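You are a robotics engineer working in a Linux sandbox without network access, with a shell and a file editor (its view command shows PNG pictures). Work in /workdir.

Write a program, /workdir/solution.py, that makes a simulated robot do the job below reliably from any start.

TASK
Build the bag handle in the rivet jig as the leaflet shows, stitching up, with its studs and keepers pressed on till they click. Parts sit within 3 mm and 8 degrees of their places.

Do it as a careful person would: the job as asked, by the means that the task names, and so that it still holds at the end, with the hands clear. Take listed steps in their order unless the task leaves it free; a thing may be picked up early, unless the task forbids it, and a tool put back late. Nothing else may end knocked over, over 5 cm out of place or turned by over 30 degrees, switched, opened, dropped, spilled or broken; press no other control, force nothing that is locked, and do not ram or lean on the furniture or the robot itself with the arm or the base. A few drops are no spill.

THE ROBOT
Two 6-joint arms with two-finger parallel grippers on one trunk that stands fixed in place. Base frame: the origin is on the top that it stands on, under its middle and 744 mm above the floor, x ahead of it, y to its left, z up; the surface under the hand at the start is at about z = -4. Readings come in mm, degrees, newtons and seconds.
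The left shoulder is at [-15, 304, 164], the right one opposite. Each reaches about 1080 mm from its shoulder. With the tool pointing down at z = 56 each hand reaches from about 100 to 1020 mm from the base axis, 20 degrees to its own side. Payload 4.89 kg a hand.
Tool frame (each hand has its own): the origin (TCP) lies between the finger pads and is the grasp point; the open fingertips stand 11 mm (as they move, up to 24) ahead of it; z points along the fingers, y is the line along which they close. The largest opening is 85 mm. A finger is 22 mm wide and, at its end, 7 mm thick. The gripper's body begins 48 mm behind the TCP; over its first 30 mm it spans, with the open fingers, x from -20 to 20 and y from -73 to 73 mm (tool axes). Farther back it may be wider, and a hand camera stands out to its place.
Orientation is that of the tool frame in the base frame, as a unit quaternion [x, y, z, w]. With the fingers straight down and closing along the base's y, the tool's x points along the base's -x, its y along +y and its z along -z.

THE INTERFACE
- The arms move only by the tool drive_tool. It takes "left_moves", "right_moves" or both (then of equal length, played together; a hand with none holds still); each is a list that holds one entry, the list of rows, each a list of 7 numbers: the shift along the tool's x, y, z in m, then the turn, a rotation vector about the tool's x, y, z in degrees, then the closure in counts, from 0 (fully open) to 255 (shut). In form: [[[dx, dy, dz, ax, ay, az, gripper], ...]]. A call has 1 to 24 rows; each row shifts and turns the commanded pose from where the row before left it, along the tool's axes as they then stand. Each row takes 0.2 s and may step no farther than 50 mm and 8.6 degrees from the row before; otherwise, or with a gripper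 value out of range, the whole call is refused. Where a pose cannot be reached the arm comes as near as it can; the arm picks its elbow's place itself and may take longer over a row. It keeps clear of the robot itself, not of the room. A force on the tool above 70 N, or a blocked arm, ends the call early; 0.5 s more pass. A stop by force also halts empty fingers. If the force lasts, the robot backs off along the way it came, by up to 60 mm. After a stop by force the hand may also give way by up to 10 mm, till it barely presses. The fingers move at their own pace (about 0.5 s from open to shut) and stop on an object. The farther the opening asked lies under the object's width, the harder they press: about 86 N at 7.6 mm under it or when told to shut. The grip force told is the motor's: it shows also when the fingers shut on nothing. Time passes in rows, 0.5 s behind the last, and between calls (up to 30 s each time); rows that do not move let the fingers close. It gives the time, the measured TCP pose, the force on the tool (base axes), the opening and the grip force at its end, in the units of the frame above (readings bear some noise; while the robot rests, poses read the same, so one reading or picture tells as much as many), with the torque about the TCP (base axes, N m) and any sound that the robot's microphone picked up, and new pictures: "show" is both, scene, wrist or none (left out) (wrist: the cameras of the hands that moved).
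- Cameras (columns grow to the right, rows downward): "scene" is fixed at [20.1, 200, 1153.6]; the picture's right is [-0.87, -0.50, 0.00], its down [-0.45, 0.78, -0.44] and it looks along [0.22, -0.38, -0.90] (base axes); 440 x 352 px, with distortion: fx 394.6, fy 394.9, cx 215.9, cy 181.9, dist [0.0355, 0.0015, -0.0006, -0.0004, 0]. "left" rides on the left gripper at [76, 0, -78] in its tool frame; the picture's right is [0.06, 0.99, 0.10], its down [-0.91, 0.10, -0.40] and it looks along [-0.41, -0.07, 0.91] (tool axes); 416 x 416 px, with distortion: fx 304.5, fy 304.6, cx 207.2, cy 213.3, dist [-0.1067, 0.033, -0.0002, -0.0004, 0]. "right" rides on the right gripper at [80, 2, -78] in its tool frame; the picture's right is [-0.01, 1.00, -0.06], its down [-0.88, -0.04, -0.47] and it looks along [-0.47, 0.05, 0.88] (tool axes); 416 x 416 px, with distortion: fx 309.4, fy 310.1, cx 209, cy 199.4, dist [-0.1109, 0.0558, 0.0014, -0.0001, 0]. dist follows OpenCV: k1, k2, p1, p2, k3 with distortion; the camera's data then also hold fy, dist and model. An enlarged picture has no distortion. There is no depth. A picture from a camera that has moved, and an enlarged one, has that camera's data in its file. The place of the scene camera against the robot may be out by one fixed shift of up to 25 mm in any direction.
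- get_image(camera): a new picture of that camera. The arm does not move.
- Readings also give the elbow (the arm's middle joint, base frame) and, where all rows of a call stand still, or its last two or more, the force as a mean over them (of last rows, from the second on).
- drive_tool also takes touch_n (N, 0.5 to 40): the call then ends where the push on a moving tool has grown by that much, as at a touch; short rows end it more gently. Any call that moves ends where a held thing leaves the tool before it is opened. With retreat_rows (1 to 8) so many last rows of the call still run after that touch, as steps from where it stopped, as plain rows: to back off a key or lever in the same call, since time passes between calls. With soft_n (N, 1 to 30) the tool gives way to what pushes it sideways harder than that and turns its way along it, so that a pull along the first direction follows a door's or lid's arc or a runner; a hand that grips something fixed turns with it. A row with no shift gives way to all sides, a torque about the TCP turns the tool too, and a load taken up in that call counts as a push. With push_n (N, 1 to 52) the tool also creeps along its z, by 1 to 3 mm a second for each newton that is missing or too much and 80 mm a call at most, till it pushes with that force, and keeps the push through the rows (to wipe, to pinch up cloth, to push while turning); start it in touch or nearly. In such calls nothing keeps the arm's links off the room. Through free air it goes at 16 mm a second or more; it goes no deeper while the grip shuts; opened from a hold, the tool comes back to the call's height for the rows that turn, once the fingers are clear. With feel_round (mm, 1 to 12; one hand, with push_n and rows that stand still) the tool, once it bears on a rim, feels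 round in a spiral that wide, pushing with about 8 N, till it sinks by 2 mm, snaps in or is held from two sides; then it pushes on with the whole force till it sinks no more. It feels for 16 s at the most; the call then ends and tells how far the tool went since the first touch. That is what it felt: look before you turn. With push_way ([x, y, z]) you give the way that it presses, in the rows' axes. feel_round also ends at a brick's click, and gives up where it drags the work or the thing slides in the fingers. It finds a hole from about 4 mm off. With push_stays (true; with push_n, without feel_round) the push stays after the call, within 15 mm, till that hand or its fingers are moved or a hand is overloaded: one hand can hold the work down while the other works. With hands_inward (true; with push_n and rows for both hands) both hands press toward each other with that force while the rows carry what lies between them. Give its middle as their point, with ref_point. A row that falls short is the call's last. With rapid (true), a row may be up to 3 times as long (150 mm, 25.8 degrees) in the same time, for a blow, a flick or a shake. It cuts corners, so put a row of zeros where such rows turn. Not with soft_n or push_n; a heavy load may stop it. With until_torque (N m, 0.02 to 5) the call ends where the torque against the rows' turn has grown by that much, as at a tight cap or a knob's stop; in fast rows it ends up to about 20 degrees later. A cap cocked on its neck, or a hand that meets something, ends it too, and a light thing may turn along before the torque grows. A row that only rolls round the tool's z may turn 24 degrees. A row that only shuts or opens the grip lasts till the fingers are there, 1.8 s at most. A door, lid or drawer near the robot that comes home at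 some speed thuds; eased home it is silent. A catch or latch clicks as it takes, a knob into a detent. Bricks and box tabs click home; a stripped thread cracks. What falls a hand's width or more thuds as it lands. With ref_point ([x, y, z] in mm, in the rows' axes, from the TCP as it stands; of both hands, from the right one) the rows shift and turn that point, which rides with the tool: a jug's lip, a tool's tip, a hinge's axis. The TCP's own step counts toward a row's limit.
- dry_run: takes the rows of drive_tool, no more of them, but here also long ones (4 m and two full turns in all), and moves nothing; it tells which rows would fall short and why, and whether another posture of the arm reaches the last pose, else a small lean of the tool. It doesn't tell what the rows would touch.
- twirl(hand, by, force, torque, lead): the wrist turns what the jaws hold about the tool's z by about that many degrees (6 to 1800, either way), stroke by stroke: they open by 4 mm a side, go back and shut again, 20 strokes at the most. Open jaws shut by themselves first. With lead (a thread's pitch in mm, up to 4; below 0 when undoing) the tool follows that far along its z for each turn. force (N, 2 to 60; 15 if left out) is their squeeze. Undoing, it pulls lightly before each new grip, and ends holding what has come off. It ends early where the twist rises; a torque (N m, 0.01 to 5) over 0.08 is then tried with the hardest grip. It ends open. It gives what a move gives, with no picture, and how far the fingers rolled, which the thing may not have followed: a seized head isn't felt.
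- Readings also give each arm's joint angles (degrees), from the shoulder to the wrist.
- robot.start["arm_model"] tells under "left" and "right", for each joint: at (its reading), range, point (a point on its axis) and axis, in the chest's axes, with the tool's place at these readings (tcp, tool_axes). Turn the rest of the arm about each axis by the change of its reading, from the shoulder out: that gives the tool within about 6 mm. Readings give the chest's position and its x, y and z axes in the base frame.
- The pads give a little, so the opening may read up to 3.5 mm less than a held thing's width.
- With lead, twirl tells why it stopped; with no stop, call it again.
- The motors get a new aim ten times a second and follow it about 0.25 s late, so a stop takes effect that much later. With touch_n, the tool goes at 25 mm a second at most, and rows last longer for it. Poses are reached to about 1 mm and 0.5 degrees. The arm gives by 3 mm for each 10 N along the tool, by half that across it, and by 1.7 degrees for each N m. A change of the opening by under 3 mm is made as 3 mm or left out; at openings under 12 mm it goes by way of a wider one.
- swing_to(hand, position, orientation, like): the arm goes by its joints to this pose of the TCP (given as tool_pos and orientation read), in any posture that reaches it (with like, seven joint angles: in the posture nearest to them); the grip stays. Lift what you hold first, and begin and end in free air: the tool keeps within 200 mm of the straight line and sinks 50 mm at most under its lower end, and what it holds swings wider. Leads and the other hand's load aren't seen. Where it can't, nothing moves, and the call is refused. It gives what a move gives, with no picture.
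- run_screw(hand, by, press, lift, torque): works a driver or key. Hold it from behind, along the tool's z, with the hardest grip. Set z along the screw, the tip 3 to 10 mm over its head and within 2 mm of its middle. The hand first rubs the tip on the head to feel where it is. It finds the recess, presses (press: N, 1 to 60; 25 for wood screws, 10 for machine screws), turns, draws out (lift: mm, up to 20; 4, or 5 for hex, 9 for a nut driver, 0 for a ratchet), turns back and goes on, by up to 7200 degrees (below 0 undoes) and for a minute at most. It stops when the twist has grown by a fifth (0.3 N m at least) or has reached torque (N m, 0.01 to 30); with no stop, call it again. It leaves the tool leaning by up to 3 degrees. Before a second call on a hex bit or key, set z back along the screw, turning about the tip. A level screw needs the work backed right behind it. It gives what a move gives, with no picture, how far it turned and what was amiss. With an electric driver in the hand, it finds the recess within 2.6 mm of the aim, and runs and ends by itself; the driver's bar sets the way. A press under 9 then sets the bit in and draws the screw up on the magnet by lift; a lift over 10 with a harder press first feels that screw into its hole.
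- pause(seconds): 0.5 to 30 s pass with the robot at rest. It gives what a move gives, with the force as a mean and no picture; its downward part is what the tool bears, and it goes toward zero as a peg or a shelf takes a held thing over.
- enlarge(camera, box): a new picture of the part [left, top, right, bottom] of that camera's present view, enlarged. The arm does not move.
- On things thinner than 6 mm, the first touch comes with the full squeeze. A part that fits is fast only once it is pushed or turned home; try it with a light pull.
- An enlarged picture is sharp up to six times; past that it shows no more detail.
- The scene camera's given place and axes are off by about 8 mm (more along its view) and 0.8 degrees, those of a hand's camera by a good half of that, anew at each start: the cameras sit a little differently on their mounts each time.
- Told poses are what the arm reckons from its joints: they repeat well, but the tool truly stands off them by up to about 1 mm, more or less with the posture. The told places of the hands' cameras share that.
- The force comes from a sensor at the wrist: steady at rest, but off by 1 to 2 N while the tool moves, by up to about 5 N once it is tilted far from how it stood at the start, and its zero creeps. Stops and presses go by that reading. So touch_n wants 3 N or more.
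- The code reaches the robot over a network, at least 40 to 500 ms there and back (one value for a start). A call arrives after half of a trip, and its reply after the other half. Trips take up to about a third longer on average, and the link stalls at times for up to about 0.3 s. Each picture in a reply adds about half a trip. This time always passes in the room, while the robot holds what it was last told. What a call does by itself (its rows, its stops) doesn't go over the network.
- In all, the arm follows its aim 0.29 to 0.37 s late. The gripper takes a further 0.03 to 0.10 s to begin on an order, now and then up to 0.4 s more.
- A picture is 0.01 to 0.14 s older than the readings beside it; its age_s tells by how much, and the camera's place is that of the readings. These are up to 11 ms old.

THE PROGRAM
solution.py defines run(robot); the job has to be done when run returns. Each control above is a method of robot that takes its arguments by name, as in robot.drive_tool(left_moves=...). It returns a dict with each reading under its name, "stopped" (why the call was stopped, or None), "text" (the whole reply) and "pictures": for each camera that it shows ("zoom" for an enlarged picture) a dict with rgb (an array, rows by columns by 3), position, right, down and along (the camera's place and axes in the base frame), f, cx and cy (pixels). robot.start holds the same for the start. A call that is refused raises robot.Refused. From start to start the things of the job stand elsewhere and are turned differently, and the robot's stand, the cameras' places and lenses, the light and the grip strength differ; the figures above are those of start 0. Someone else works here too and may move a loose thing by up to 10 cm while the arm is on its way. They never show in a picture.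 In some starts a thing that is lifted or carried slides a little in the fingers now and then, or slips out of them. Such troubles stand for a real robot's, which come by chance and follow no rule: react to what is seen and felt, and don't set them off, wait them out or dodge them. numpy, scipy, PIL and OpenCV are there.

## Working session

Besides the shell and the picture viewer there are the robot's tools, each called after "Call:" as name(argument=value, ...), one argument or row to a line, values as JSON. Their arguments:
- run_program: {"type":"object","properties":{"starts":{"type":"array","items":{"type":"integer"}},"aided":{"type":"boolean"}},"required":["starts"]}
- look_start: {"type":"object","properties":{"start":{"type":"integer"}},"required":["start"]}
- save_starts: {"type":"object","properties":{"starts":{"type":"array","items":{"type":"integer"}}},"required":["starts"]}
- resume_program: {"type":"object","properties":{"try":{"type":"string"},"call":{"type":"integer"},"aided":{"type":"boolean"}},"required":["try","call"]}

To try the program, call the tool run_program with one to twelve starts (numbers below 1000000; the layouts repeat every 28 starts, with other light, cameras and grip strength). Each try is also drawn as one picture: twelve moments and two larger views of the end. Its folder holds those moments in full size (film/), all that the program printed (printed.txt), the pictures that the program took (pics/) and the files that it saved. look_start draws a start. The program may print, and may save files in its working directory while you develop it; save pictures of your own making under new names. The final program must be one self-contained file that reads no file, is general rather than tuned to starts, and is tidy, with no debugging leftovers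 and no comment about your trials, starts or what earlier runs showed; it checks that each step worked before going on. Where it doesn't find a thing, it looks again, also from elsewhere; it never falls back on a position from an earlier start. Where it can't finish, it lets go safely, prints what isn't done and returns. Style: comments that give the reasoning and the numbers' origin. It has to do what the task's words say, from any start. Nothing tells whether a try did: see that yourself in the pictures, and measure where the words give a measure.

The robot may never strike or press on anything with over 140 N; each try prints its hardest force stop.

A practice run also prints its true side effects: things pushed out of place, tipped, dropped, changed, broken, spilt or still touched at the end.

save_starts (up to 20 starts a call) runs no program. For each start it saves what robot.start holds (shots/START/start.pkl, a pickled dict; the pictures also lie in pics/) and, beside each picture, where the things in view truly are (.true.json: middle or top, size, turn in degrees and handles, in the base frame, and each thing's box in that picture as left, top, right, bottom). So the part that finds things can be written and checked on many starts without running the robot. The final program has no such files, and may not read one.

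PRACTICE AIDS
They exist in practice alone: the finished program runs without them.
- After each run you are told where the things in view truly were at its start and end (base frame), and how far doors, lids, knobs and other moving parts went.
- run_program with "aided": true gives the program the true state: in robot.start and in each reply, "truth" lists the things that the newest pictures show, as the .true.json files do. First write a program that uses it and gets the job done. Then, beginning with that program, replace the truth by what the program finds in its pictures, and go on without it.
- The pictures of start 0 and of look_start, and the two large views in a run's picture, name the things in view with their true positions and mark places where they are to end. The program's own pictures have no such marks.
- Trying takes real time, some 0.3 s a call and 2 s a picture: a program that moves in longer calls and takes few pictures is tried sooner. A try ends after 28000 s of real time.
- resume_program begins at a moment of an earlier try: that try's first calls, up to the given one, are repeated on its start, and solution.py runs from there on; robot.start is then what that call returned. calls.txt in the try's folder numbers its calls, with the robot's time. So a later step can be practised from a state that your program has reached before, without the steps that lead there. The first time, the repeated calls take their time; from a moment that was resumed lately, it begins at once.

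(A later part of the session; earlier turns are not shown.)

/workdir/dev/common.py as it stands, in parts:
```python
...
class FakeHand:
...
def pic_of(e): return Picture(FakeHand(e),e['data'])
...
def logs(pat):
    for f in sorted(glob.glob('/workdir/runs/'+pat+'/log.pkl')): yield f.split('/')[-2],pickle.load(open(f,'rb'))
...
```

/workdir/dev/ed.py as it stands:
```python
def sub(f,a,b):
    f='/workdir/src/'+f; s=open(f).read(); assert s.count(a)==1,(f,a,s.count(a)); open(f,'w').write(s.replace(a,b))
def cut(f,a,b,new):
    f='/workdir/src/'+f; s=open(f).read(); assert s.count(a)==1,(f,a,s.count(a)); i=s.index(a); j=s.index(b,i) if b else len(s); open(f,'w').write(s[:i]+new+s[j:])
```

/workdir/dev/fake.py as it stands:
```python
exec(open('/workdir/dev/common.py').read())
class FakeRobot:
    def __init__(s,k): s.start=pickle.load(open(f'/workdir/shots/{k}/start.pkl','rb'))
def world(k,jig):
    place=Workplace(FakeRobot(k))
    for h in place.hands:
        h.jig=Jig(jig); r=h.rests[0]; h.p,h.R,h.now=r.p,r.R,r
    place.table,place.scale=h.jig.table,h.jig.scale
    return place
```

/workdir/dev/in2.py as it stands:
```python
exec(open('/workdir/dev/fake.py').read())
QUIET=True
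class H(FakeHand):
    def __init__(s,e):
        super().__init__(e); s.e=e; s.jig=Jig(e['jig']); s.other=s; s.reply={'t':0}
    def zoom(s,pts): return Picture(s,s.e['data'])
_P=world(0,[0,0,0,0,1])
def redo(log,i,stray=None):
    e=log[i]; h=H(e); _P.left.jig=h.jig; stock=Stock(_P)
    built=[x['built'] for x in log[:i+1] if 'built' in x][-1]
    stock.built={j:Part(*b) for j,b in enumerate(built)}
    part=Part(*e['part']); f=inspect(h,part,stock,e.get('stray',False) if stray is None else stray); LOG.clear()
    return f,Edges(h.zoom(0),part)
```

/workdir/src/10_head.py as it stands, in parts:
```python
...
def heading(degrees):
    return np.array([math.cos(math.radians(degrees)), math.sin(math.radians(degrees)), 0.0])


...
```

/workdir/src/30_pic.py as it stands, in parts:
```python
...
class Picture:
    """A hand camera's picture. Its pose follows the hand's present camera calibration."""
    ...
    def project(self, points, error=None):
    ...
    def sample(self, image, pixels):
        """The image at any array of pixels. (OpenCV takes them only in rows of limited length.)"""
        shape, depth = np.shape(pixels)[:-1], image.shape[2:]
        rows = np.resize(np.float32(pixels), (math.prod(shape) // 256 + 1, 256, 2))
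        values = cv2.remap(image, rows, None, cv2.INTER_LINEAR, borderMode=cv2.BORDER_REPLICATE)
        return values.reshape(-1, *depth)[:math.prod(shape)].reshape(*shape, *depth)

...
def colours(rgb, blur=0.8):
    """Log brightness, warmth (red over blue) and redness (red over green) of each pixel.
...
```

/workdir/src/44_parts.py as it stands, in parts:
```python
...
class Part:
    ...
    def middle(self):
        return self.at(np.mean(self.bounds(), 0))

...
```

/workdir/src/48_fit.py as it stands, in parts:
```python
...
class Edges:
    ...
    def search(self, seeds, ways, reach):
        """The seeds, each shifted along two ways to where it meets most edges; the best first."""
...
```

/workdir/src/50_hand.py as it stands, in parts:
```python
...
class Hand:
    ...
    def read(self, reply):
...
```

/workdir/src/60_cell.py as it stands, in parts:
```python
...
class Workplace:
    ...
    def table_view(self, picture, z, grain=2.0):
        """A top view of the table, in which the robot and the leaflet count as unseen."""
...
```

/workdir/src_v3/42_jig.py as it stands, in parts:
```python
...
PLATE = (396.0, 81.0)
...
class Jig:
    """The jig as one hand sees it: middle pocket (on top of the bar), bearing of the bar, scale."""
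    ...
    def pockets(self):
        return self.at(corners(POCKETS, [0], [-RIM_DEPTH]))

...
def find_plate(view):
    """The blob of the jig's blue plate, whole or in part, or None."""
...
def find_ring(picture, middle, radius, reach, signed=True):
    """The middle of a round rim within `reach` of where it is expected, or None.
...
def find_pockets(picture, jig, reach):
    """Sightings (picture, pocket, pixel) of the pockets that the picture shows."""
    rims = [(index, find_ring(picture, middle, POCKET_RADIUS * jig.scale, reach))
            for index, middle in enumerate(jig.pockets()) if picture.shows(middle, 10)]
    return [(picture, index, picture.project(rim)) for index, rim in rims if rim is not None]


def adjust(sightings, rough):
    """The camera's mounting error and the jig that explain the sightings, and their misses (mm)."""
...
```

View /workdir/out/a.png

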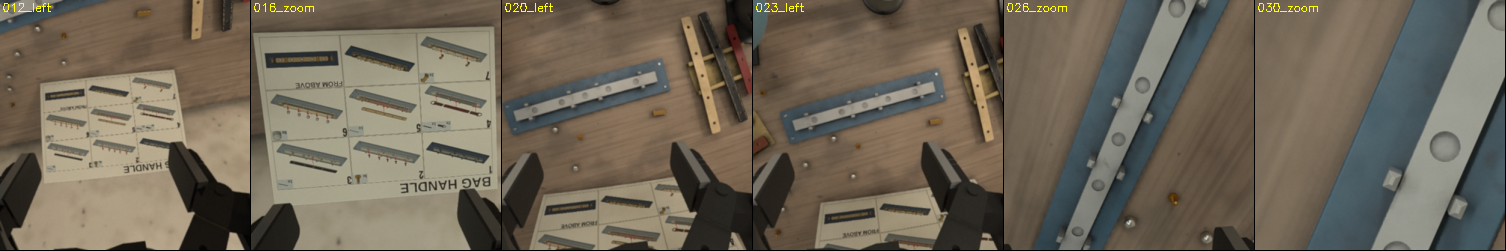

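```bash
cd /workdir && sed -n '/if len(sightings) >= 3:/,/hand.grey = /p' src/60_cell.py; sed -n '/^def find_pockets/,$p' src/42_jig.py; grep -n "^def " src/42_jig.py; head -12 runs/060_start281/notes.txt | tail -6 | cut -c1-200
```

```text
            if len(sightings) >= 3:
                hand.camera_error, hand.jig, misses = adjust(sightings, rough)
                good = {id(sighting[0]) for sighting, miss in zip(sightings, misses) if miss < 0.6}
                if count >= len(views) and len(good) >= len(views) - 1:
                    break
        else:
            raise Failed(f"the {hand.name} camera could not be calibrated on the jig's pockets")
        note("calib", hand.name, count, len(sightings), hand.camera_error, hand.jig.numbers, round(hand.jig.scale, 4), "miss", np.mean(misses), np.max(misses), "r", np.median(RINGS) / hand.jig.scale)
        bar = hand.jig.at(corners(range(-160, 160), (-9, 9), [0]))
        hand.grey = np.median([picture.colour(bar) for picture, _, _ in sightings], 0)
def find_pockets(picture, jig, reach):
    """Sightings (picture, pocket, pixel) of the pockets that the picture shows."""
    rims = [(index, find_ring(picture, middle, POCKET_RADIUS * jig.scale, reach))
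            for index, middle in enumerate(jig.pockets()) if picture.shows(middle, 10)]
    return [(picture, index, picture.project(rim)) for index, rim in rims if rim is not None]


def adjust(sightings, rough):
    """The camera's mounting error and the jig that explain the sightings, and their misses (mm)."""
    # What is known beforehand: the mount to 5 mm and 0.5 degrees, the jig to about 10 mm.
    prior = np.r_[np.zeros(6), rough.numbers]
    doubt = np.array([5, 5, 5, 0.5, 0.5, 0.5, 15, 15, 6, 3, 0.04])

    def misses(x):
        pockets = Jig(x[6:]).pockets()
        return np.array([(picture.project(pockets[index], x[:6]) - pixel) / picture.focal
                         * np.linalg.norm(pockets[index] - picture.told_place)
                         for picture, index, pixel in sightings])

    def weighed(x):
        return np.r_[misses(x).ravel() / 0.2, (x - prior) / doubt]  # a sighting is good to 0.2 mm

    x = optimize.least_squares(weighed, prior, x_scale=doubt, loss="soft_l1").x
    return x[:6], Jig(x[6:]), np.linalg.norm(misses(x), axis=1)


70:def rectangles(view, mask, least_area):
86:def find_plate(view):
97:def find_ring(picture, middle, radius, reach, signed=True):
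135:def find_pockets(picture, jig, reach):
142:def adjust(sightings, rough):
plate Blob(middle=array([282.13, -66.48,   4.  ]), length=412.6007080078125, width=83.5001220703125, yaw=101.76828861236572, area=20676.0, whole=False)
plate Blob(middle=array([281.16, -67.67,   4.  ]), length=412.8916931152344, width=83.50172424316406, yaw=101.67371082305908, area=21288.0, whole=True)
calib left 9 26 [ 2.21  4.39 -1.88  0.49 -0.16  0.24] [281.52 -66.67  15.69 101.64   1.05] 1.05 miss 0.12 0.35 r 6.92
calib right 9 27 [-1.18  2.02  7.97 -0.32  0.09  0.06] [281.99 -66.3   15.87 101.69   1.05] 1.05 miss 0.14 0.35 r 6.92
view 24 right [265.36 -53.39 298.21] 1144 t 95.4
view 25 right [ 411.2  -503.72  313.04] 956 t 100.3
```

```bash
cd /workdir && sed -n 86,133p src/42_jig.py; cat > /tmp/c3.py <<'EOF'
exec(open('/workdir/dev/in2.py').read())
QUIET=False
log=pickle.load(open('/workdir/runs/060_start281/log.pkl','rb')); c=[e for e in log if e['hand']=='left'][0]
def entry(n):
    d=json.load(open(f'/workdir/runs/059_start281/pics/{n}.json')); d['rgb']=cv2.imread(f'/workdir/runs/059_start281/pics/{n}.png')[...,::-1].copy()
    A=c['R'].T@np.c_[c['data']['right'],c['data']['down'],c['data']['along']]; q=c['R'].T@(c['data']['position']-c['p'])
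    R=np.c_[d['right'],d['down'],d['along']]@A.T
    return dict(c,data=d,p=np.array(d['position'])-R@q,R=R,opening=85)
_P.table=-4
for n in ('020_left','023_left'): plate=find_plate(_P.table_view(pic_of(entry(n)),4)); print(plate)
rough=Jig([*plate.middle[:2],18,plate.yaw%180,plate.length/PLATE[0]]); print(rough.numbers)
P=pic_of(entry('026_zoom')); S=find_pockets(P,rough,14); print([(i,px) for _,i,px in S], P.project(rough.pockets()))
if len(S)>2: e,j,m=adjust(S,rough); print(e,j.numbers,m)
else: e,j=np.zeros(6),rough
P=pic_of(dict(entry('030_zoom'),error=e)); print(P.project(j.pockets()))
print(find_pockets(P,j,14))
EOF
python3 /tmp/c3.py 2>&1 | tail -22
```

```text
def find_plate(view):
    """The blob of the jig's blue plate, whole or in part, or None."""
    warmth = view.colours[..., 1]
    blue, wood = np.percentile(warmth[view.seen], (1, 60))
    # Grey things (bar, floor, walls) lie about half way from wood to blue.
    mask = (warmth < wood - max(0.68 * (wood - blue), 0.4)) & view.seen
    mask = ndimage.binary_closing(mask, iterations=3) | mask
    blobs = [blob for blob in rectangles(view, mask, 4000) if 0.8 < blob.width / PLATE[1] < 1.25]
    return max(blobs, key=lambda blob: blob.area, default=None)


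def find_ring(picture, middle, radius, reach, signed=True):
    """The middle of a round rim within `reach` of where it is expected, or None.

    A pocket is shaded inside all round (`signed`); a hole may show anything that lies under it.
    """
    grain = radius / 30
    view = TopView(picture, middle, reach + 1.4 * radius, grain)
    layers = cv2.GaussianBlur(view.colours, (0, 0), 1.2)[..., :1 if signed else 3]
    angles = np.linspace(0, 2 * np.pi, 48, endpoint=False)
    spokes = np.c_[np.cos(angles), np.sin(angles)]

    def steps(centres, radii):
        """Outward change of colour along each spoke, between the given radii."""
        cells = (centres[:, None, None] + spokes[:, None] * radii[:, None])[..., ::-1]
        change = np.diff(picture.sample(layers, cells), axis=2)
        seen = picture.sample(np.float32(view.seen), cells).min(2) > 0.99
        return (change[..., 0] if signed else np.linalg.norm(change, axis=3)) * seen[..., None]

    offsets = np.arange(-reach, reach, 2.5 * grain) / grain
    centres = np.array(list(itertools.product(offsets, offsets))) + len(layers) // 2
    coarse = steps(centres, np.array([25.0, 28.5, 32.0, 35.5])).max(2)
    centre, size = centres[np.sqrt(coarse.clip(0, 0.3)).mean(1).argmax()], 30.0
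    for band in (6, 3):
        radii = size + np.arange(-band, band + 0.1, 0.25)
        edge = ndimage.gaussian_filter1d(steps(centre[None], radii)[0], 2, axis=1)
        found = radii[edge.argmax(1)] + 0.125
        usable = edge.max(1) > 0
        if usable.sum() < 30:
            return None
        fit = optimize.least_squares(lambda c: (spokes @ c[:2] + c[2] - found)[usable],
                                     (0, 0, size), loss="cauchy", f_scale=0.5)
        centre, size = centre + fit.x[:2], fit.x[2]
    if (np.abs(fit.fun) < 1.2).sum() < 30 or not 25 < size < 35:
        return None
    RINGS.append(size * grain)
    return view.place(centre)

Traceback (most recent call last):
  File "/tmp/c3.py", line 10, in <module>
    for n in ('020_left','023_left'): plate=find_plate(_P.table_view(pic_of(entry(n)),4)); print(plate)
                                                       ~~~~~~~~~~~~~^^^^^^^^^^^^^^^^^^^^
  File "/workdir/src/60_cell.py", line 40, in table_view
    free = self.unhidden(picture, coarse.reshape(-1, 3), picture.hand.other.now)
                                                         ^^^^^^^^^^^^^^^^^^
AttributeError: 'FakeHand' object has no attribute 'other'
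```

```bash
cd /workdir && sed -i 's/^_P.table=-4/_P.table=-4; FakeHand.other=_P.right; FakeHand.now=_P.left.now/' /tmp/c3.py; python3 /tmp/c3.py 2>&1 | tail -22; grep -n "find_ring" src/*.py
```

```text
Traceback (most recent call last):
  File "/tmp/c3.py", line 10, in <module>
    for n in ('020_left','023_left'): plate=find_plate(_P.table_view(pic_of(entry(n)),4)); print(plate)
                                                       ~~~~~~~~~~~~~^^^^^^^^^^^^^^^^^^^^
  File "/workdir/src/60_cell.py", line 40, in table_view
    free = self.unhidden(picture, coarse.reshape(-1, 3), picture.hand.other.now)
  File "/workdir/src/60_cell.py", line 50, in unhidden
    own = hand.posture(picture.tool_p, picture.tool_R)
          ^^^^^^^^^^^^
AttributeError: 'FakeHand' object has no attribute 'posture'
src/42_jig.py:97:def find_ring(picture, middle, radius, reach, signed=True):
src/42_jig.py:137:    rims = [(index, find_ring(picture, middle, POCKET_RADIUS * jig.scale, reach))
```

```bash
cd /workdir && sed -i 's/_P.table_view(pic_of(entry(n)),4)/_P.table_view(real(entry(n)),4)/; s/^_P.table=-4.*/_P.table=-4\ndef real(e):\n    P=pic_of(e); P.hand=_P.left; return P/' /tmp/c3.py; python3 /tmp/c3.py 2>&1 | tail -22
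```

```text
Traceback (most recent call last):
  File "/tmp/c3.py", line 12, in <module>
    for n in ('020_left','023_left'): plate=find_plate(_P.table_view(real(entry(n)),4)); print(plate)
                                                       ~~~~~~~~~~~~~^^^^^^^^^^^^^^^^^^
  File "/workdir/src/60_cell.py", line 40, in table_view
    free = self.unhidden(picture, coarse.reshape(-1, 3), picture.hand.other.now)
  File "/workdir/src/60_cell.py", line 54, in unhidden
    screen = np.float32(picture.cover([self.leaflet]) | picture.fingers())
                        ~~~~~~~~~~~~~^^^^^^^^^^^^^^^^
  File "/workdir/src/30_pic.py", line 76, in cover
    outline = cv2.convexHull(np.int32(np.round(self.project(body).clip(-9e3, 9e3) * 16)))
                                               ~~~~~~~~~~~~^^^^^^
  File "/workdir/src/30_pic.py", line 33, in project
    seen = (np.asarray(points) - place) @ axes
            ~~~~~~~~~~~~~~~~~~~^~~~~~~
TypeError: unsupported operand type(s) for -: 'NoneType' and 'float'
```

```bash
cd /workdir && sed -i 's/^_P.table=-4$/_P.table=-4; _P.leaflet=leaflet_corners(np.array(re.search(r"^leaflet \\[(.*?)\\]",open("runs\/060_start281\/notes.txt").read(),re.M)[1].split(),float),-4)/' /tmp/c3.py; python3 /tmp/c3.py 2>&1 | tail -22
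```

```text
 [214.35 208.41]
 [220.67 194.95]
 [228.13 179.02]]
Traceback (most recent call last):
  File "/tmp/c3.py", line 18, in <module>
    print(find_pockets(P,j,14))
          ~~~~~~~~~~~~^^^^^^^^
  File "/workdir/src/42_jig.py", line 137, in find_pockets
    rims = [(index, find_ring(picture, middle, POCKET_RADIUS * jig.scale, reach))
                    ~~~~~~~~~^^^^^^^^^^^^^^^^^^^^^^^^^^^^^^^^^^^^^^^^^^^^^^^^^^^
  File "/workdir/src/42_jig.py", line 103, in find_ring
    view = TopView(picture, middle, reach + 1.4 * radius, grain)
  File "/workdir/src/30_pic.py", line 115, in __init__
    self.colours = self.lay(colours(picture.rgb, float(np.clip(spacing / 2, 0.6, 3))))
                   ~~~~~~~~^^^^^^^^^^^^^^^^^^^^^^^^^^^^^^^^^^^^^^^^^^^^^^^^^^^^^^^^^^^
  File "/workdir/src/30_pic.py", line 125, in lay
    return self.picture.sample(image, self.pixels)
           ~~~~~~~~~~~~~~~~~~~^^^^^^^^^^^^^^^^^^^^
  File "/workdir/src/30_pic.py", line 57, in sample
    values = cv2.remap(image, rows, None, cv2.INTER_LINEAR, borderMode=cv2.BORDER_REPLICATE)
cv2.error: OpenCV(4.12.0) /io/opencv/modules/imgproc/src/imgwarp.cpp:1713: error: (-215:Assertion failed) dst.cols < SHRT_MAX && dst.rows < SHRT_MAX && src.cols < SHRT_MAX && src.rows < SHRT_MAX in function 'remap'
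```

```bash
cd /workdir && python3 /tmp/c3.py 2>/dev/null | head -10 | cut -c1-330
```

```text
Blob(middle=array([282.11, -66.7 ,   4.  ]), length=412.1277770996094, width=83.13878631591797, yaw=101.72511100769043, area=20828.0, whole=False)
Blob(middle=array([281.28, -67.91,   4.  ]), length=413.1717529296875, width=83.25537872314453, yaw=101.76828861236572, area=21340.0, whole=True)
[281.28 -67.91  18.   101.77   1.04]
[(0, array([122.38, 384.81])), (1, array([156.42, 307.99])), (2, array([190.21, 231.55])), (3, array([230.19, 141.61])), (4, array([321.61,  22.77]))] [[122.4  388.76]
 [156.8  312.28]
 [191.14 235.89]
 [231.68 145.74]
 [290.13  15.75]]
[-0.45  2.6  -2.02 -0.01  0.01 -0.04] [238.98  -9.55 278.75 100.26   0.03] [0.02 0.03 0.07 0.11 0.26]
[[200.61 237.73]
```

```bash
cd /workdir && python3 - <<'EOF'
exec(open('/workdir/dev/ed.py').read())
sub('42_jig.py','''                         * np.linalg.norm(pockets[index] - picture.told_place)
                         for picture, index, pixel in sightings])
''','''                         for picture, index, pixel in sightings]) * distances
''')
sub('42_jig.py','''3, 0.04])

''','''3, 0.04])
    distances = [[np.linalg.norm(rough.pockets()[index] - picture.told_place)]
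                 for picture, index, _ in sightings]

''')
sub('42_jig.py','''x_scale=doubt, loss="soft_l1").x
''','''x_scale=doubt, loss="soft_l1",
                               bounds=(prior - 5 * doubt, prior + 5 * doubt)).x
''')
cut('42_jig.py','def find_ring(','    grain = radius / 30','''def find_ring(picture, middle, radius, reach):
    """The middle of a round rim, shaded inside, within `reach` of where it is expected; or None."""
''')
sub('42_jig.py','''    layers = cv2.GaussianBlur(view.colours, (0, 0), 1.2)[..., :1 if signed else 3]
''','''    bright = cv2.GaussianBlur(view.colours[..., 0], (0, 0), 1.2)
''')
sub('42_jig.py','Outward change of colour along','Outward change of brightness along')
sub('42_jig.py','''        change = np.diff(picture.sample(layers, cells), axis=2)
''','')
sub('42_jig.py','''(change[..., 0] if signed else np.linalg.norm(change, axis=3)) * seen''','''np.diff(picture.sample(bright, cells), axis=2) * seen''')
sub('42_jig.py','len(layers)','len(bright)')
EOF
python3 /tmp/c3.py 2>&1 | tail -7 | cut -c1-200
cat > dev/cal2.py <<'EOF'
# replays the calibration on logged views, with and without a false sighting thrown in
exec(open('/workdir/dev/common.py').read())
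QUIET=True; dice=np.random.default_rng(1); out=[]
for run,log in logs(sys.argv[1]):
    notes=open(f'/workdir/runs/{run}/notes.txt').read()
    m=re.findall(r'plate Blob\(middle=array\(\[(.*?)\]\), length=(\S+), width=\S+ yaw=(\S+),',notes)
    if not m: continue
    mid,l,y=m[-1]; mid=eval(mid); rough=Jig([*mid[:2],18,float(y)%180,float(l)/PLATE[0]])
    old=np.array(re.search(r'^calib left \d+ \d+ \[.*?\] \[(.*?)\]',notes,re.M)[1].split(),float); row=[]
    for bad in (0,1):
        E=[e for e in log if e['tag']=='calib' and e['hand']=='left']; h=FakeHand(E[0]); jig=rough; S=[]; worst=0
        for k,e in enumerate(E):
            h.p,h.R=e['p'],e['R']; S+=find_pockets(Picture(h,e['data']),jig,14 if k<6 else 8)
            if bad and k==0 and S: i=dice.choice([0,-1]); S[i]=(*S[i][:2],S[i][2]+heading(dice.uniform(0,360))[:2]*28)
            if len(S)>2: h.camera_error,jig,miss=adjust(S,rough); worst=max(worst,np.abs(jig.numbers-old)[:3].max())
        row+=[len(S),np.abs(jig.numbers-old)[:3].max(),worst]
    out.append(row)
out=np.array(out); print(len(out)); print(out.min(0)); print(np.median(out,0)); print(out.max(0))
EOF
timeout 500 python3 dev/cal2.py '05[16]*'
```

```text
[ 0.05  1.77 -0.95  2.1   0.26  0.17] [275.95 -58.77  15.48 101.38   1.01] [ 0.65  0.14  0.69  2.13 22.08]
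[[ 60.11 827.12]
 [152.45 620.48]
 [231.02 444.64]
 [309.99 267.89]
 [403.86  57.83]]
[(<__main__.Picture object at 0x7f3fe11bf890>, 3, array([315.89, 243.71]))]
18
[24.    0.    2.62 24.    0.    2.96]
[27.    0.01  3.79 27.    0.01  7.  ]
[27.    0.01  6.18 27.    0.06 16.05]
```

```bash
cd /workdir && ls runs | tail -20 && cat runs/059_start275/printed.txt && echo ---- && cat runs/060_start275/notes.txt | tail -120
```

```text
057_start26
057_start4
057_start5
057_start9
058_start9
059_start270
059_start271
059_start272
059_start273
059_start274
059_start275
059_start276
059_start277
059_start278
059_start279
059_start280
059_start281
060_start275
060_start276
060_start281
The handle is built; all studs and keepers have clicked.
----
held 65 [ 0.07  0.27 21.  ] [-0.12  0.36 -0.36] [-0.02  0.17 -0.02] trust 1.0 1.0 w 23.7
   >> 450.6 stopped in row 11 (left hand): touch
PLACE beige [ 0.34 -0.38  0.85] [0.1 0.5 0.7]
check 66 beige [0.61 0.02 2.54] turn 0.34 0.31 trust 0.95
hover stud 0.98 [407.   -74.1   -8.46] right 0 15 0 (200, 0, 0) t 464.5
inspect 67 stud [406.99 -74.73  -8.54] [-0.01 -0.63 -0.08] yaw 0.0 slant 0.0 trust 0.78 0.93 
  grip [ 1.01 -0.67  0.08] w -0.03 17.9 [ 0.3  0.6 -0.3]
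held 68 [ 1.26 -0.38 23.45] [ 0.37 -0.37 -1.18] [-0.   -1.33  0.  ] trust 0.57 0.75 w 14.1
carry stud -120.0 yaw -99.96 cost 91.92 91.92
held 69 [ 1.46 -0.43 23.49] [ 0.2  -0.05  0.04] [ 0.   -0.02  0.  ] trust 0.78 0.78 w 14.1
   >> 486.2 stopped in row 8 (right hand): touch
PLACE stud [-0.47 -0.03  3.  ] [-0.3  0.7  0.8]
   >> 493.8 stopped in row 11 (right hand): touch
  top [-0.37 -0.26  1.77] [0.5 0.  0.5]
  press 12 [269.8 -85.8  58.2] [ 0.6 -0.1 12.8]
   >> 497.7 heard: snap
  press 22 [269.7 -85.8  57.3] [-1.1 -2.8 21.7]
  eased [269.3 -86.6  57.6] [0.4 0.  5.2]
hover stud 0.97 [ 251.83 -195.18   -8.46] right 0 15 0 (160, 0, 0) t 503.4
inspect 70 stud [ 251.88 -194.8    -8.52] [ 0.06  0.38 -0.07] yaw 0.0 slant 0.0 trust 0.7 0.85 
  grip [ 0.02  0.3  -0.23] w -0.03 17.4 [ 0.4 -0.2 -0.4]
held 71 [-0.79  0.07 24.13] [-0.65  0.07 -0.2 ] [-0.    0.01 -0.  ] trust 0.78 0.78 w 14.1
carry stud -55.0 yaw -0.4 cost 2.97 2.97
held 72 [-0.01 -0.17 24.04] [ 0.77 -0.24 -0.09] [-0.   -0.02 -0.  ] trust 0.82 0.82 w 14.1
   >> 526.3 stopped in row 9 (right hand): touch
PLACE stud [-0.03  0.09  1.72] [ 0.5 -0.8  1.2]
   >> 534.1 stopped in row 12 (right hand): touch
  top [0.29 0.03 1.87] [-0.3  0.4  1.4]
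  press 12 [269.2 -24.7  58.3] [-0.7 -0.5 11.5]
   >> 538.0 heard: snap
  press 22 [269.6 -24.8  57.2] [-2.6 -1.9 23.5]
  eased [268.4 -24.6  57.7] [-0.1 -0.1  5.7]
hover stud 0.96 [ 328.33 -311.43   -8.46] right 0 15 0 (220, 0, 0) t 544.8
inspect 73 stud [ 327.55 -311.61   -8.53] [-0.78 -0.17 -0.07] yaw -1.74 slant 0.19 trust 0.59 0.88 
  grip [-0.28 -0.42  0.07] w -0.03 17.3 [-0.1  0.9 -0.5]
held 74 [-0.61 -0.2  23.87] [-0.07 -0.18 -0.76] [ 0.01 -1.32 -0.  ] trust 0.53 0.68 w 14.1
carry stud 0.0 yaw 0.03 cost 0.76 0.76
held 75 [-0.28 -0.36 23.81] [ 0.33 -0.16 -0.06] [ 0.   -0.01  0.  ] trust 0.97 0.97 w 14.1
   >> 565.6 stopped in row 8 (right hand): touch
PLACE stud [0.47 0.2  2.45] [0.7 0.4 0.8]
   >> 573.1 stopped in row 11 (right hand): touch
  top [ 0.7  -0.46  1.87] [0.6 0.1 1.1]
  press 12 [268.4  26.7  58.3] [-0.1  0.5 11.9]
   >> 577.0 heard: snap
  press 22 [268.5  26.7  57.2] [-2.3 -1.8 22.4]
  eased [268.5  26.2  57.7] [0.1 1.1 5.3]
hover stud 0.94 [ 341.83 -269.43   -8.46] right 0 15 0 (220, 0, 0) t 583.8
inspect 76 stud [ 341.19 -268.83   -8.51] [-0.64  0.6  -0.05] yaw 0.0 slant 0.0 trust 0.75 0.9 
  grip [-0.39  0.53  0.05] w -0.03 16.8 [ 0.2  0.7 -0.2]
held 77 [-0.23 -0.21 24.51] [-0.16 -0.24 -0.1 ] [ 0.01 -0.01 -0.  ] trust 0.57 0.57 w 14.1
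carry stud 55.0 yaw -0.02 cost 0.65 0.65
held 78 [ 0.38  0.02 24.49] [ 0.61  0.23 -0.02] [-0.   -0.02 -0.  ] trust 0.85 0.85 w 14.1
   >> 602.1 stopped in row 8 (right hand): touch
PLACE stud [ 0.27 -0.15  1.57] [-0.2  0.1  1.4]
   >> 609.8 stopped in row 12 (right hand): touch
  top [-0.08  0.64  1.87] [-0.6  0.2  0.8]
  press 12 [266.7  79.1  58.3] [-0.8  0.2 11.9]
   >> 613.7 heard: snap
  press 22 [267.   79.4  57.1] [-2.7 -3.8 22.1]
  eased [266.7  78.9  57.5] [-0.2 -0.1  5. ]
hover stud 0.92 [121.59 -67.07  -8.46] right 0 15 0 (260, 0, 0) t 620.3
inspect 79 stud [120.36 -68.38  -8.52] [-1.23 -1.31 -0.07] yaw 0.0 slant 0.0 trust 0.72 0.87 
  grip [-0.46 -0.22  0.17] w -0.03 16.5 [0.3 0.4 0.1]
held 80 [-0.98 -0.33 24.62] [-0.64 -0.31 -0.1 ] [ 0.    0.01 -0.  ] trust 0.61 0.61 w 14.1
carry stud 120.0 yaw 39.77 cost 82.4 82.4
held 81 [-0.76 -0.08 24.56] [ 0.23  0.25 -0.07] [ 0. -0. -0.] trust 0.86 0.86 w 14.1
   >> 639.3 stopped in row 9 (right hand): touch
PLACE stud [0.79 0.46 1.71] [-0.2  0.4  1. ]
   >> 647.2 stopped in row 12 (right hand): touch
  top [0.68 0.84 1.87] [0.5 0.4 1.2]
  press 12 [266.4 140.7  58.3] [-0.1  0.1 11.4]
   >> 651.0 heard: snap
  press 22 [266.  140.8  57.2] [-1.5 -2.5 23.6]
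  eased [266.  140.6  57.7] [0.1 0.1 5.3]
hover keeper 0.91 [ 457.79 -231.13   -8.46] right 0 32 0 (0, 0, 0) t 658.5
inspect 82 keeper [ 457.99 -230.68   -8.56] [ 0.2   0.44 -0.11] yaw -0.18 slant 0.0 trust 0.93 0.93 
  grip [0.41 0.08 0.02] w -0.04 17.6 [ 0.2  0.5 -0.4]
held 83 [ 0.2  -0.29 26.56] [ 0.38 -0.31  0.5 ] [-0.03  3.09  0.06] trust 0.53 0.8 w 30.1
carry keeper -87.5 yaw 0.1 cost 2.47 2.47
held 84 [-0.19 -0.27 26.42] [-0.39  0.02 -0.14] [ 0.02  0.04 -0.04] trust 0.8 0.8 w 30.1
   >> 675.0 stopped in row 10 (right hand): touch
PLACE keeper [-0.07 -0.15  1.17] [0.  0.8 0.7]
   >> 680.2 stopped in row 5 (right hand): touch
  press 12 [269.1 -57.   40.8] [-1.9 -1.6 10.9]
  press 22 [269.1 -56.7  40.2] [-2.1 -3.  23.1]
  press 32 [269.4 -56.6  38.2] [-4.6 -1.9 30.5]
  press 42 [269.3 -56.3  24.3] [-2.7 -0.4 26.1]
  eased [269.2 -56.6  24.6] [0.  1.9 5.1]
   >> 697.5 stopped in row 11 (right hand): touch
  top [0.21 0.03 1.16] [0.6 0.7 0.7]
  press 12 [269.  -55.5  48.7] [-1.8 -1.  11.5]
  press 22 [269.1 -55.4  48.5] [-4.9 -0.6 21.5]
  press 32 [269.1 -55.3  48.3] [-6.7 -2.6 30.8]
  press 42 [269.1 -55.1  48.1] [-8.9 -4.7 41.7]
   >> 707.2 heard: snap
  press 50 [268.6 -55.4  47. ] [-10.2  -6.6  50. ]
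  eased [268.6 -55.4  47.8] [-2.   2.5  5.7]
hover keeper 0.77 [ 510.5  -381.14   -8.46] right 0 32 0 (180, 0, 0) t 715.7
inspect 85 keeper [ 510.35 -381.05   -8.63] [-0.15  0.09 -0.17] yaw 0.61 slant 0.0 trust 0.95 0.95 
  grip [-0.65 -0.25  0.18] w -0.04 17.7 [ 0.1  0.5 -0.1]
held 86 [ 0.18 -0.17 25.8 ] [ 0.56 -0.19 -0.43] [ 0.05  3.89 -0.05] trust 0.5 0.78 w 30.1
carry keeper 87.5 yaw 0.21 cost 1.73 1.73
held 87 [ 0.47 -0.53 25.69] [ 0.29 -0.36 -0.11] [-0.02 -0.12  0.05] trust 0.81 0.81 w 30.1
PLACE keeper [0.65 0.36 1.48] [0.4 0.  3.9]
   >> 740.5 stopped in row 4 (right hand): touch
  press 12 [265.2 107.9  40.5] [ 0.9 -2.3 11.5]
  press 22 [265.9 108.1  40.3] [-0.9 -2.3 20.6]
  press 32 [266.1 108.5  37.8] [-2.9 -3.6 30.9]
   >> 748.2 stopped in row 6 (right hand): the force on the tool passed its limit at 70 N (the readings are from after the stop)
  press 42 [265.6 108.2  23.1] [-0.2  1.1  1. ]
  eased [265.9 108.2  23.1] [-0.1  0.5  2.6]
   >> 757.8 stopped in row 13 (right hand): touch
  top [0.2  0.74 1.16] [0.5 0.3 0.2]
  press 12 [266.5 109.9  48.6] [-1.4 -2.3 12. ]
  press 22 [266.7 110.2  48.5] [-2.  -3.2 21.3]
  press 32 [266.9 110.4  48.2] [-2.8 -4.3 33.4]
  press 42 [267.1 110.7  48. ] [-4.4 -6.9 43.2]
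   >> 767.5 heard: snap
  press 50 [266.9 110.7  46.9] [-5.8 -8.3 51.1]
  eased [266.7 109.8  47.7] [1.3 2.3 4.6]
```

```bash
cd /workdir && cat src/50_hand.py
```

```text
# ---------------------------------------------------------------------------------------------
# Moving a hand
# ---------------------------------------------------------------------------------------------
WIDE_OPEN = 85.0
HOLDING, FIRM = 4.0, 11.0  # grip forces: free fingers read under 2 N, a sound grip over 11 N
ROW_SHIFT, ROW_TURN, ROWS_PER_CALL = 45.0, 8.0, 24  # a little under the interface's limits
ROOMY = 36.0  # from this clearance of the ball model on, the robot never refuses a pose
TIGHT = 8.0  # and below this one a pose is not even asked for
OVER_LEAFLET = 335.0  # TCP height that clears the leaflet (at most 290 mm tall) wherever it is
# Where an idle arm waits (swing, reach, wrist height): folded over its foot or, to let the other
# hand at a part beside that foot, drawn up slim with its shoulder turned away.
RESTS = [(25, 300, OVER_LEAFLET + TOOL_LENGTH),
         *((swing, 200, 860) for swing in (0, 60, -60, 100, -100, 140, -140))]


@functools.lru_cache
def gripper_balls(opening):
    """The gripper's body (first seven balls), fingers, cable plug and camera, in the tool frame."""
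    half, tip = opening / 2, fingertip(opening)
    finger = np.array([[0, half + 4, tip - 12, 12], [0, half + 10, tip - 40, 16],
                       [0, 38 + half / 3, -55, 22]])
    return np.vstack([rods(((0, 0, -250), (0, 0, -85), 40, 7)), finger, finger * (1, -1, 1, 1),
                      [[-35, 0, -88, 20], [80, 0, -85, 24]]])


class Hand:
    """One arm with its gripper and camera."""

    def __init__(self, robot, name):
        self.robot, self.name, self.sign = robot, name, 1 if name == "left" else -1
        self.other = None
        self.jig = None
        self.hold(None)
        self.snapped = False  # whether the microphone has heard a part snap on
        self.camera_error = np.zeros(6)
        self.grey = None  # the colour in which its camera shows the jig's steel bar
        self.asked_opening = WIDE_OPEN
        self.slack = 0.0  # how much farther than usual its jaws have to close for a sound grip
        self.read(robot.start)
        self.obstacles = []  # convex bodies, each as the equations of its faces
        self.blocked = []  # places at which the hand has met something unforeseen
        self.knocks = 0  # how many of its last ways, in a row, have ended like that
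        self.visited = []  # the poses from which it has set out since it last rested
        self.lens = robot.start["pictures"][name]
        first = Picture(self, self.lens)
        self.camera_place = self.R.T @ (first.told_place - self.p)
        self.camera_axes = self.R.T @ first.told_axes
        self.rests = [Posture(self.sign, [*rest, 0, 90, 0]) for rest in RESTS]
        for rest in self.rests:
            rest.body = self.body(rest)

    def call(self, control, **arguments):
        reply = getattr(self.robot, control)(**arguments)
        TRUTH[0] = reply.get("truth")
        self.snapped |= "snap" in (reply.get("heard") or "")
        return reply

    def read(self, reply):
        self.reply = reply
        self.p = np.array(reply[self.name + "_tool_pos"], float)
        self.R = Rotation.from_quat(reply[self.name + "_orientation"]).as_matrix()
        self.opening = reply[self.name + "_width"]
        self.grip_force = reply[self.name + "_grip_force"]
        self.gripping = self.grip_force > HOLDING and self.opening > 2
        self.now = self.posture(self.p, self.R)
        self.now.body = self.body(self.now)

    def hold(self, part):
        """Note what the fingers hold, as a part in the tool frame."""
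        self.held, self.load = part, part.balls() if part else np.zeros((0, 4))

    # -- clearance

    def fence(self, obstacles):
        """Keep off these bodies from now on, and give up the rests to which they bar the way."""
        self.obstacles = obstacles
        self.rests[2:] = [rest for rest in self.rests[2:] if all(
            self.clearance(posture, None) >= ROOMY
            for posture in self.leg(self.rests[1].numbers, rest.numbers))]

    def balls(self, posture, opening=None):
        """Balls round the wrist, gripper, camera and load."""
        tool = np.vstack([gripper_balls(round(opening or self.opening)), self.load])
        tool[:, :3] = tool[:, :3] @ posture.R.T + posture.p
        return np.vstack([tool, posture.outer])

    def posture(self, p, R):
        return Posture.of(self.sign, p, R)

    def body(self, posture, opening=None):
        return np.vstack([posture.inner, posture.middle, self.balls(posture, opening)])

    def clearance(self, posture, other, opening=None):
        """Least distance from itself, the obstacles and the other arm (in a posture, if given)."""
        if not posture.valid or any(np.linalg.norm(posture.p - p) < 40 for p in self.blocked):
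            return -np.inf
        hand = self.balls(posture, opening)
        arm = np.vstack([hand, posture.middle])
        # The mast and the obstacles are drawn generously, so they need less room.
        gaps = [gap(hand, posture.inner), gap(hand[7:-9], posture.middle), gap(arm, MAST) + 20]
        for faces in self.obstacles:
            outside = (arm[:, :3] @ faces[:, :3].T + faces[:, 3]).max(1)
            gaps.append((outside - arm[:, 3]).min() + 10)
        if other:
            gaps.append(gap(np.vstack([arm, posture.inner]), other.body))
        return min(gaps)

    def at_ease(self, posture, other):
        return self.clearance(posture, other) > ROOMY and self.lowest(posture) > TRAVEL_FLOOR

    def can_descend(self, height):
        """Whether the hand points down and has the room to go straight down to that height."""
        way = np.linspace(self.p, at_height(self.p, height), 12)
        return self.R[2, 2] < -0.4 and all(
            self.clearance(self.posture(p, self.R), self.other.now) > 0 for p in way)

    # -- paths

    def leg(self, start, end):
        """Postures from one set of numbers to another, some 25 mm or 7 degrees apart."""
        change = end - start
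        arc = np.radians(change[0]) * np.hypot(max(start[1], end[1]), WRIST_SIDE)
        count = int(max(np.linalg.norm([arc, *change[1:3]]) / 25, np.abs(change[3:]).sum() / 7)) + 1
        return (Posture(self.sign, start + change * (i + 1) / count) for i in range(count))

    def route(self, p, R):
        """Poses that lead to (p, R) through free air, or None: direct, lifted or drawn in."""
        start, end, other = self.now, self.posture(p, R), self.other.now
        if self.clearance(end, other) < TIGHT:
            return None
        need = min(ROOMY, max(self.clearance(start, other), 0), self.clearance(end, other)) - 3
        floor = min(TRAVEL_FLOOR, self.lowest(start), self.lowest(end)) - 3
        a, b = start.numbers, end.numbers
        top = max(a[2], b[2]) + 20

        def via(numbers, height, reach=None, swing=None):
            return np.r_[swing or numbers[0], reach or numbers[1], height, numbers[3:]]

        def detours():
            yield []
            yield [via((a + b) / 2, top + 20)]
            yield [via(a, top), via(b, top)]
            for height, reach in [*itertools.product((top, 450, 620), (380, 300, 480)), (800, 200)]:
                yield [via((a + b) / 2, height, reach)]
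                for swing in (None, (a[0] + b[0]) / 2, -25):  # where the wrist does its turning
                    yield [via(a, height, reach, swing), via(b, height, reach, swing)]
                yield [via(a, height), via(a, height, reach), via(b, height, reach), via(b, height)]

        for detour in detours():
            stops, path = [a, *detour, b], []
            for posture in itertools.chain(*map(self.leg, stops, stops[1:])):
                leaving_limit = not (start.valid or posture.valid) and len(path) < 4
                if self.lowest(posture) < floor \
                        or self.clearance(posture, other) < need and not leaving_limit:
                    break
                path.append((posture.p, posture.R))
            else:
                return path
        return None

    def lowest(self, posture):
        balls = self.balls(posture)
        return (balls[:, 2] - balls[:, 3]).min()

    def rows(self, poses, shift=ROW_SHIFT, swing=ROW_TURN):
        """The interface's rows from the present pose through the given ones."""
        rows, p, R = [], self.p, self.R
        for index, (next_p, next_R) in enumerate(poses):
            if index + 1 < len(poses) and np.linalg.norm(poses[index + 1][0] - p) < shift \
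                    and angle_between(R, poses[index + 1][1]) < swing:
                continue
            spin = Rotation.from_matrix(R.T @ next_R).as_rotvec(degrees=True)
            count = int(max(np.linalg.norm(next_p - p) / shift, np.linalg.norm(spin) / swing)) + 1
            for _ in range(count):
                rows.append((np.r_[R.T @ (next_p - p) / 1000, spin] / count).tolist())
                R = R @ Rotation.from_rotvec(spin / count, degrees=True).as_matrix()
            p = next_p
        return rows

    def feasible(self, poses, last=()):
        """Whether the robot itself agrees to the poses (thinned to fit one call) and `last`."""
        picks = np.unique(np.linspace(0, len(poses) - 1, 20 - len(last)).round().astype(int))
        rows, p, R = [], self.p, self.R
        for next_p, next_R in [poses[i] for i in picks] + list(last):
            spin = Rotation.from_matrix(R.T @ next_R).as_rotvec(degrees=True)
            rows.append([*map(float, np.r_[R.T @ (next_p - p) / 1000, spin]), 128.0])
            p, R = next_p, next_R
        try:
            verdict = self.call("dry_run", **{self.name + "_moves": [rows]})["text"]
        except self.robot.Refused:  # a way too long to be checked
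            return False
        if "fall short" in verdict: note("  dry", len(rows), verdict[:150].replace("\n", " "))
        return "fall short" not in verdict

    # -- moves

    def drive(self, poses, shift=ROW_SHIFT, opening=None, rest=0, **options):
        """Go through the poses, then stand for `rest` rows. Returns why it stopped, or None."""
        if opening is not None:
            self.asked_opening = opening
        counts = float(np.clip(255 * (1 - self.asked_opening / WIDE_OPEN), 0, 255))
        rows = [row + [counts] for row in self.rows(poses, shift) + [[0.0] * 6] * rest]
        for first in range(0, len(rows), ROWS_PER_CALL):
            moves = {self.name + "_moves": [rows[first:first + ROWS_PER_CALL]]}
            self.read(self.call("drive_tool", **moves, **options))
            odd(self, moves, options)
            if self.held and not self.gripping:
                lost = self.held.moved(self.p, self.R)
                self.hold(None)
                raise Mishap(lost, "slipped out of the fingers")
            if self.reply["stopped"]:
                break
        return self.reply["stopped"]

    def travel(self, p, R, opening=None, then=()):
        """Go to a pose through free air, if there is a way and the poses `then` can follow."""
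        if self.knocks > 2:
            raise Failed(f"the {self.name} arm keeps meeting something that was not seen")
        path = self.route(p, R)
        if path is None or not self.feasible(path, then):
            note("  no way", self.name, p, "route" if path is None else "dry run")
            return False
        path.insert(0, (self.p, self.R))
        self.visited.append(path[0])
        pace = ROW_SHIFT / (1.8 if self.held else 1)  # as one would carry a small loose thing
        care = dict(touch_n=15) if self.knocks else {}  # after a knock the hand feels its way
        stopped = self.drive(path[1:], pace, opening, rest=1, **care)
        self.knocks = self.knocks + 1 if stopped else 0
        if stopped or np.linalg.norm(self.p - p) > 8: note("travel off", self.name, stopped, self.p - p)
        if stopped:  # back along the way that is known to be free
            reached = np.argmin([np.linalg.norm(self.p - place) for place, _ in path])
            met = self.p
            self.drive(path[reached::-1], ROW_SHIFT / 4, rest=1)
            if np.linalg.norm(self.p - met) > 60:
                self.blocked.append(met)
        return not stopped and np.linalg.norm(self.p - p) < 15

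    def go_to_any(self, poses, room=ROOMY, opening=None):
        """Go to the first of the poses that has the room and a way to it."""
        return any(self.clearance(self.posture(p, R), self.other.now, opening) >= room
                   and self.travel(p, R, opening) for p, R in poses)

    def go_to_rest(self, rest):
        there = (np.linalg.norm(self.p - rest.p) < 20 and angle_between(self.R, rest.R) < 10
                 or gap(rest.body, self.other.now.body) >= ROOMY and self.travel(rest.p, rest.R))
        if there:
            self.visited = []
        return there

    def withdraw(self):
        """Go to the first rest; out of a cramped corner, by the way that led into it."""
        return self.go_to_rest(self.rests[0]) or any(
            self.travel(p + max(TRAVEL_FLOOR - self.lowest(self.posture(p, R)), 0) * UP, R)
            and self.go_to_rest(self.rests[0]) for p, R in self.visited[:-6:-1])

    def park(self, rest=None):
        """Go to a rest. If the arms are in each other's way, they withdraw in turn."""
        rest = rest or self.rests[0]
        return rest is self.now or self.go_to_rest(rest) or any(
            hand.withdraw() and self.go_to_rest(rest) for hand in (self.other, self, self.other))

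    def trouble(self, poses, opening=None):
        """How awkward the poses are (0: not at all), and where the other arm had best be."""
        postures = [self.posture(p, R) for p, R in poses]
        own = min(self.clearance(posture, None, opening) for posture in postures)
        if own < TIGHT:
            return np.inf, None
        body, options = np.vstack([self.body(posture, opening) for posture in postures]), []
        for bother, rest in zip([0, 5, *range(12, 30)], [self.other.now, *self.other.rests]):
            room = min(own, gap(body, rest.body))
            squeeze = 2 * max(ROOMY + 4 - room, 0) if room >= TIGHT else np.inf
            options.append((bother + squeeze, rest))
            if room >= min(own, ROOMY + 4):
                break
        cost, rest = min(options, key=lambda option: option[0])
        # Keep the wrist's last joint near its middle, and spare it needless turning.
        roll, present = postures[0].numbers[5], self.now.numbers[5]
        return cost + abs(roll - present) / 40 + abs(roll) / 60 + max(abs(roll) - 150, 0), rest

    def squeeze(self, opening):
        """Move only the fingers."""
        self.drive([], opening=opening, rest=1)

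    def clasp(self, width):
        """Grip with about 20 N: a harder grip would squeeze a thin post out of the fingertips."""
        while True:
            self.squeeze(width - min(3, 0.35 * width) - self.slack)
            empty = self.opening < self.asked_opening + 1.5
            if self.grip_force > FIRM or empty or self.slack > 1.5:
                return
            self.slack += 0.4
            self.squeeze(self.opening + 4)  # the jaws make no move of less than 3 mm

    def press(self, force, rows, **options):
        """Bear straight down, however the hand leans."""
        self.drive([], rest=rows, push_n=force, push_way=(-UP @ self.R).tolist(), **options)

    def rise(self, height, pace=ROW_SHIFT):
        return self.drive([(self.p + height * UP, self.R)], shift=pace)

    def back_off(self, distance, pace):
        """Draw the fingers back along their own length."""
        return self.drive([(self.p - distance * self.R[:, 2], self.R)], shift=pace)

    # -- camera

    def preview(self, p=None, R=None):
        """The geometry of the picture that the camera would take from a pose."""
        p, R = self.p if p is None else p, self.R if R is None else R
        right, down, along = (R @ self.camera_axes).T
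        picture = Picture(self, dict(self.lens, position=p + R @ self.camera_place,
                                     right=right, down=down, along=along))
        picture.tool_p, picture.tool_R = p, R
        return picture

    def snap(self):
        return Picture(self, self.call("get_image", camera=self.name)["pictures"][self.name])

    def zoom(self, points):
        """An enlarged picture of the square round the points, six times at the most."""
        pixels, size = self.preview().project(points), self.lens["rgb"].shape[0]
        low, high = pixels.min(0).clip(0, size), pixels.max(0).clip(0, size)
        side = int(np.clip((high - low).max(), size / 6, size))
        left, top = map(int, ((low + high - side) / 2).clip(0, size - side))
        reply = self.call("enlarge", camera=self.name, box=[left, top, left + side, top + side])
        return Picture(self, reply["pictures"]["zoom"])

    def camera_at(self, place, R):
        """The TCP position that brings the camera to a place."""
        return np.asarray(place, float) - R @ self.camera_place
```

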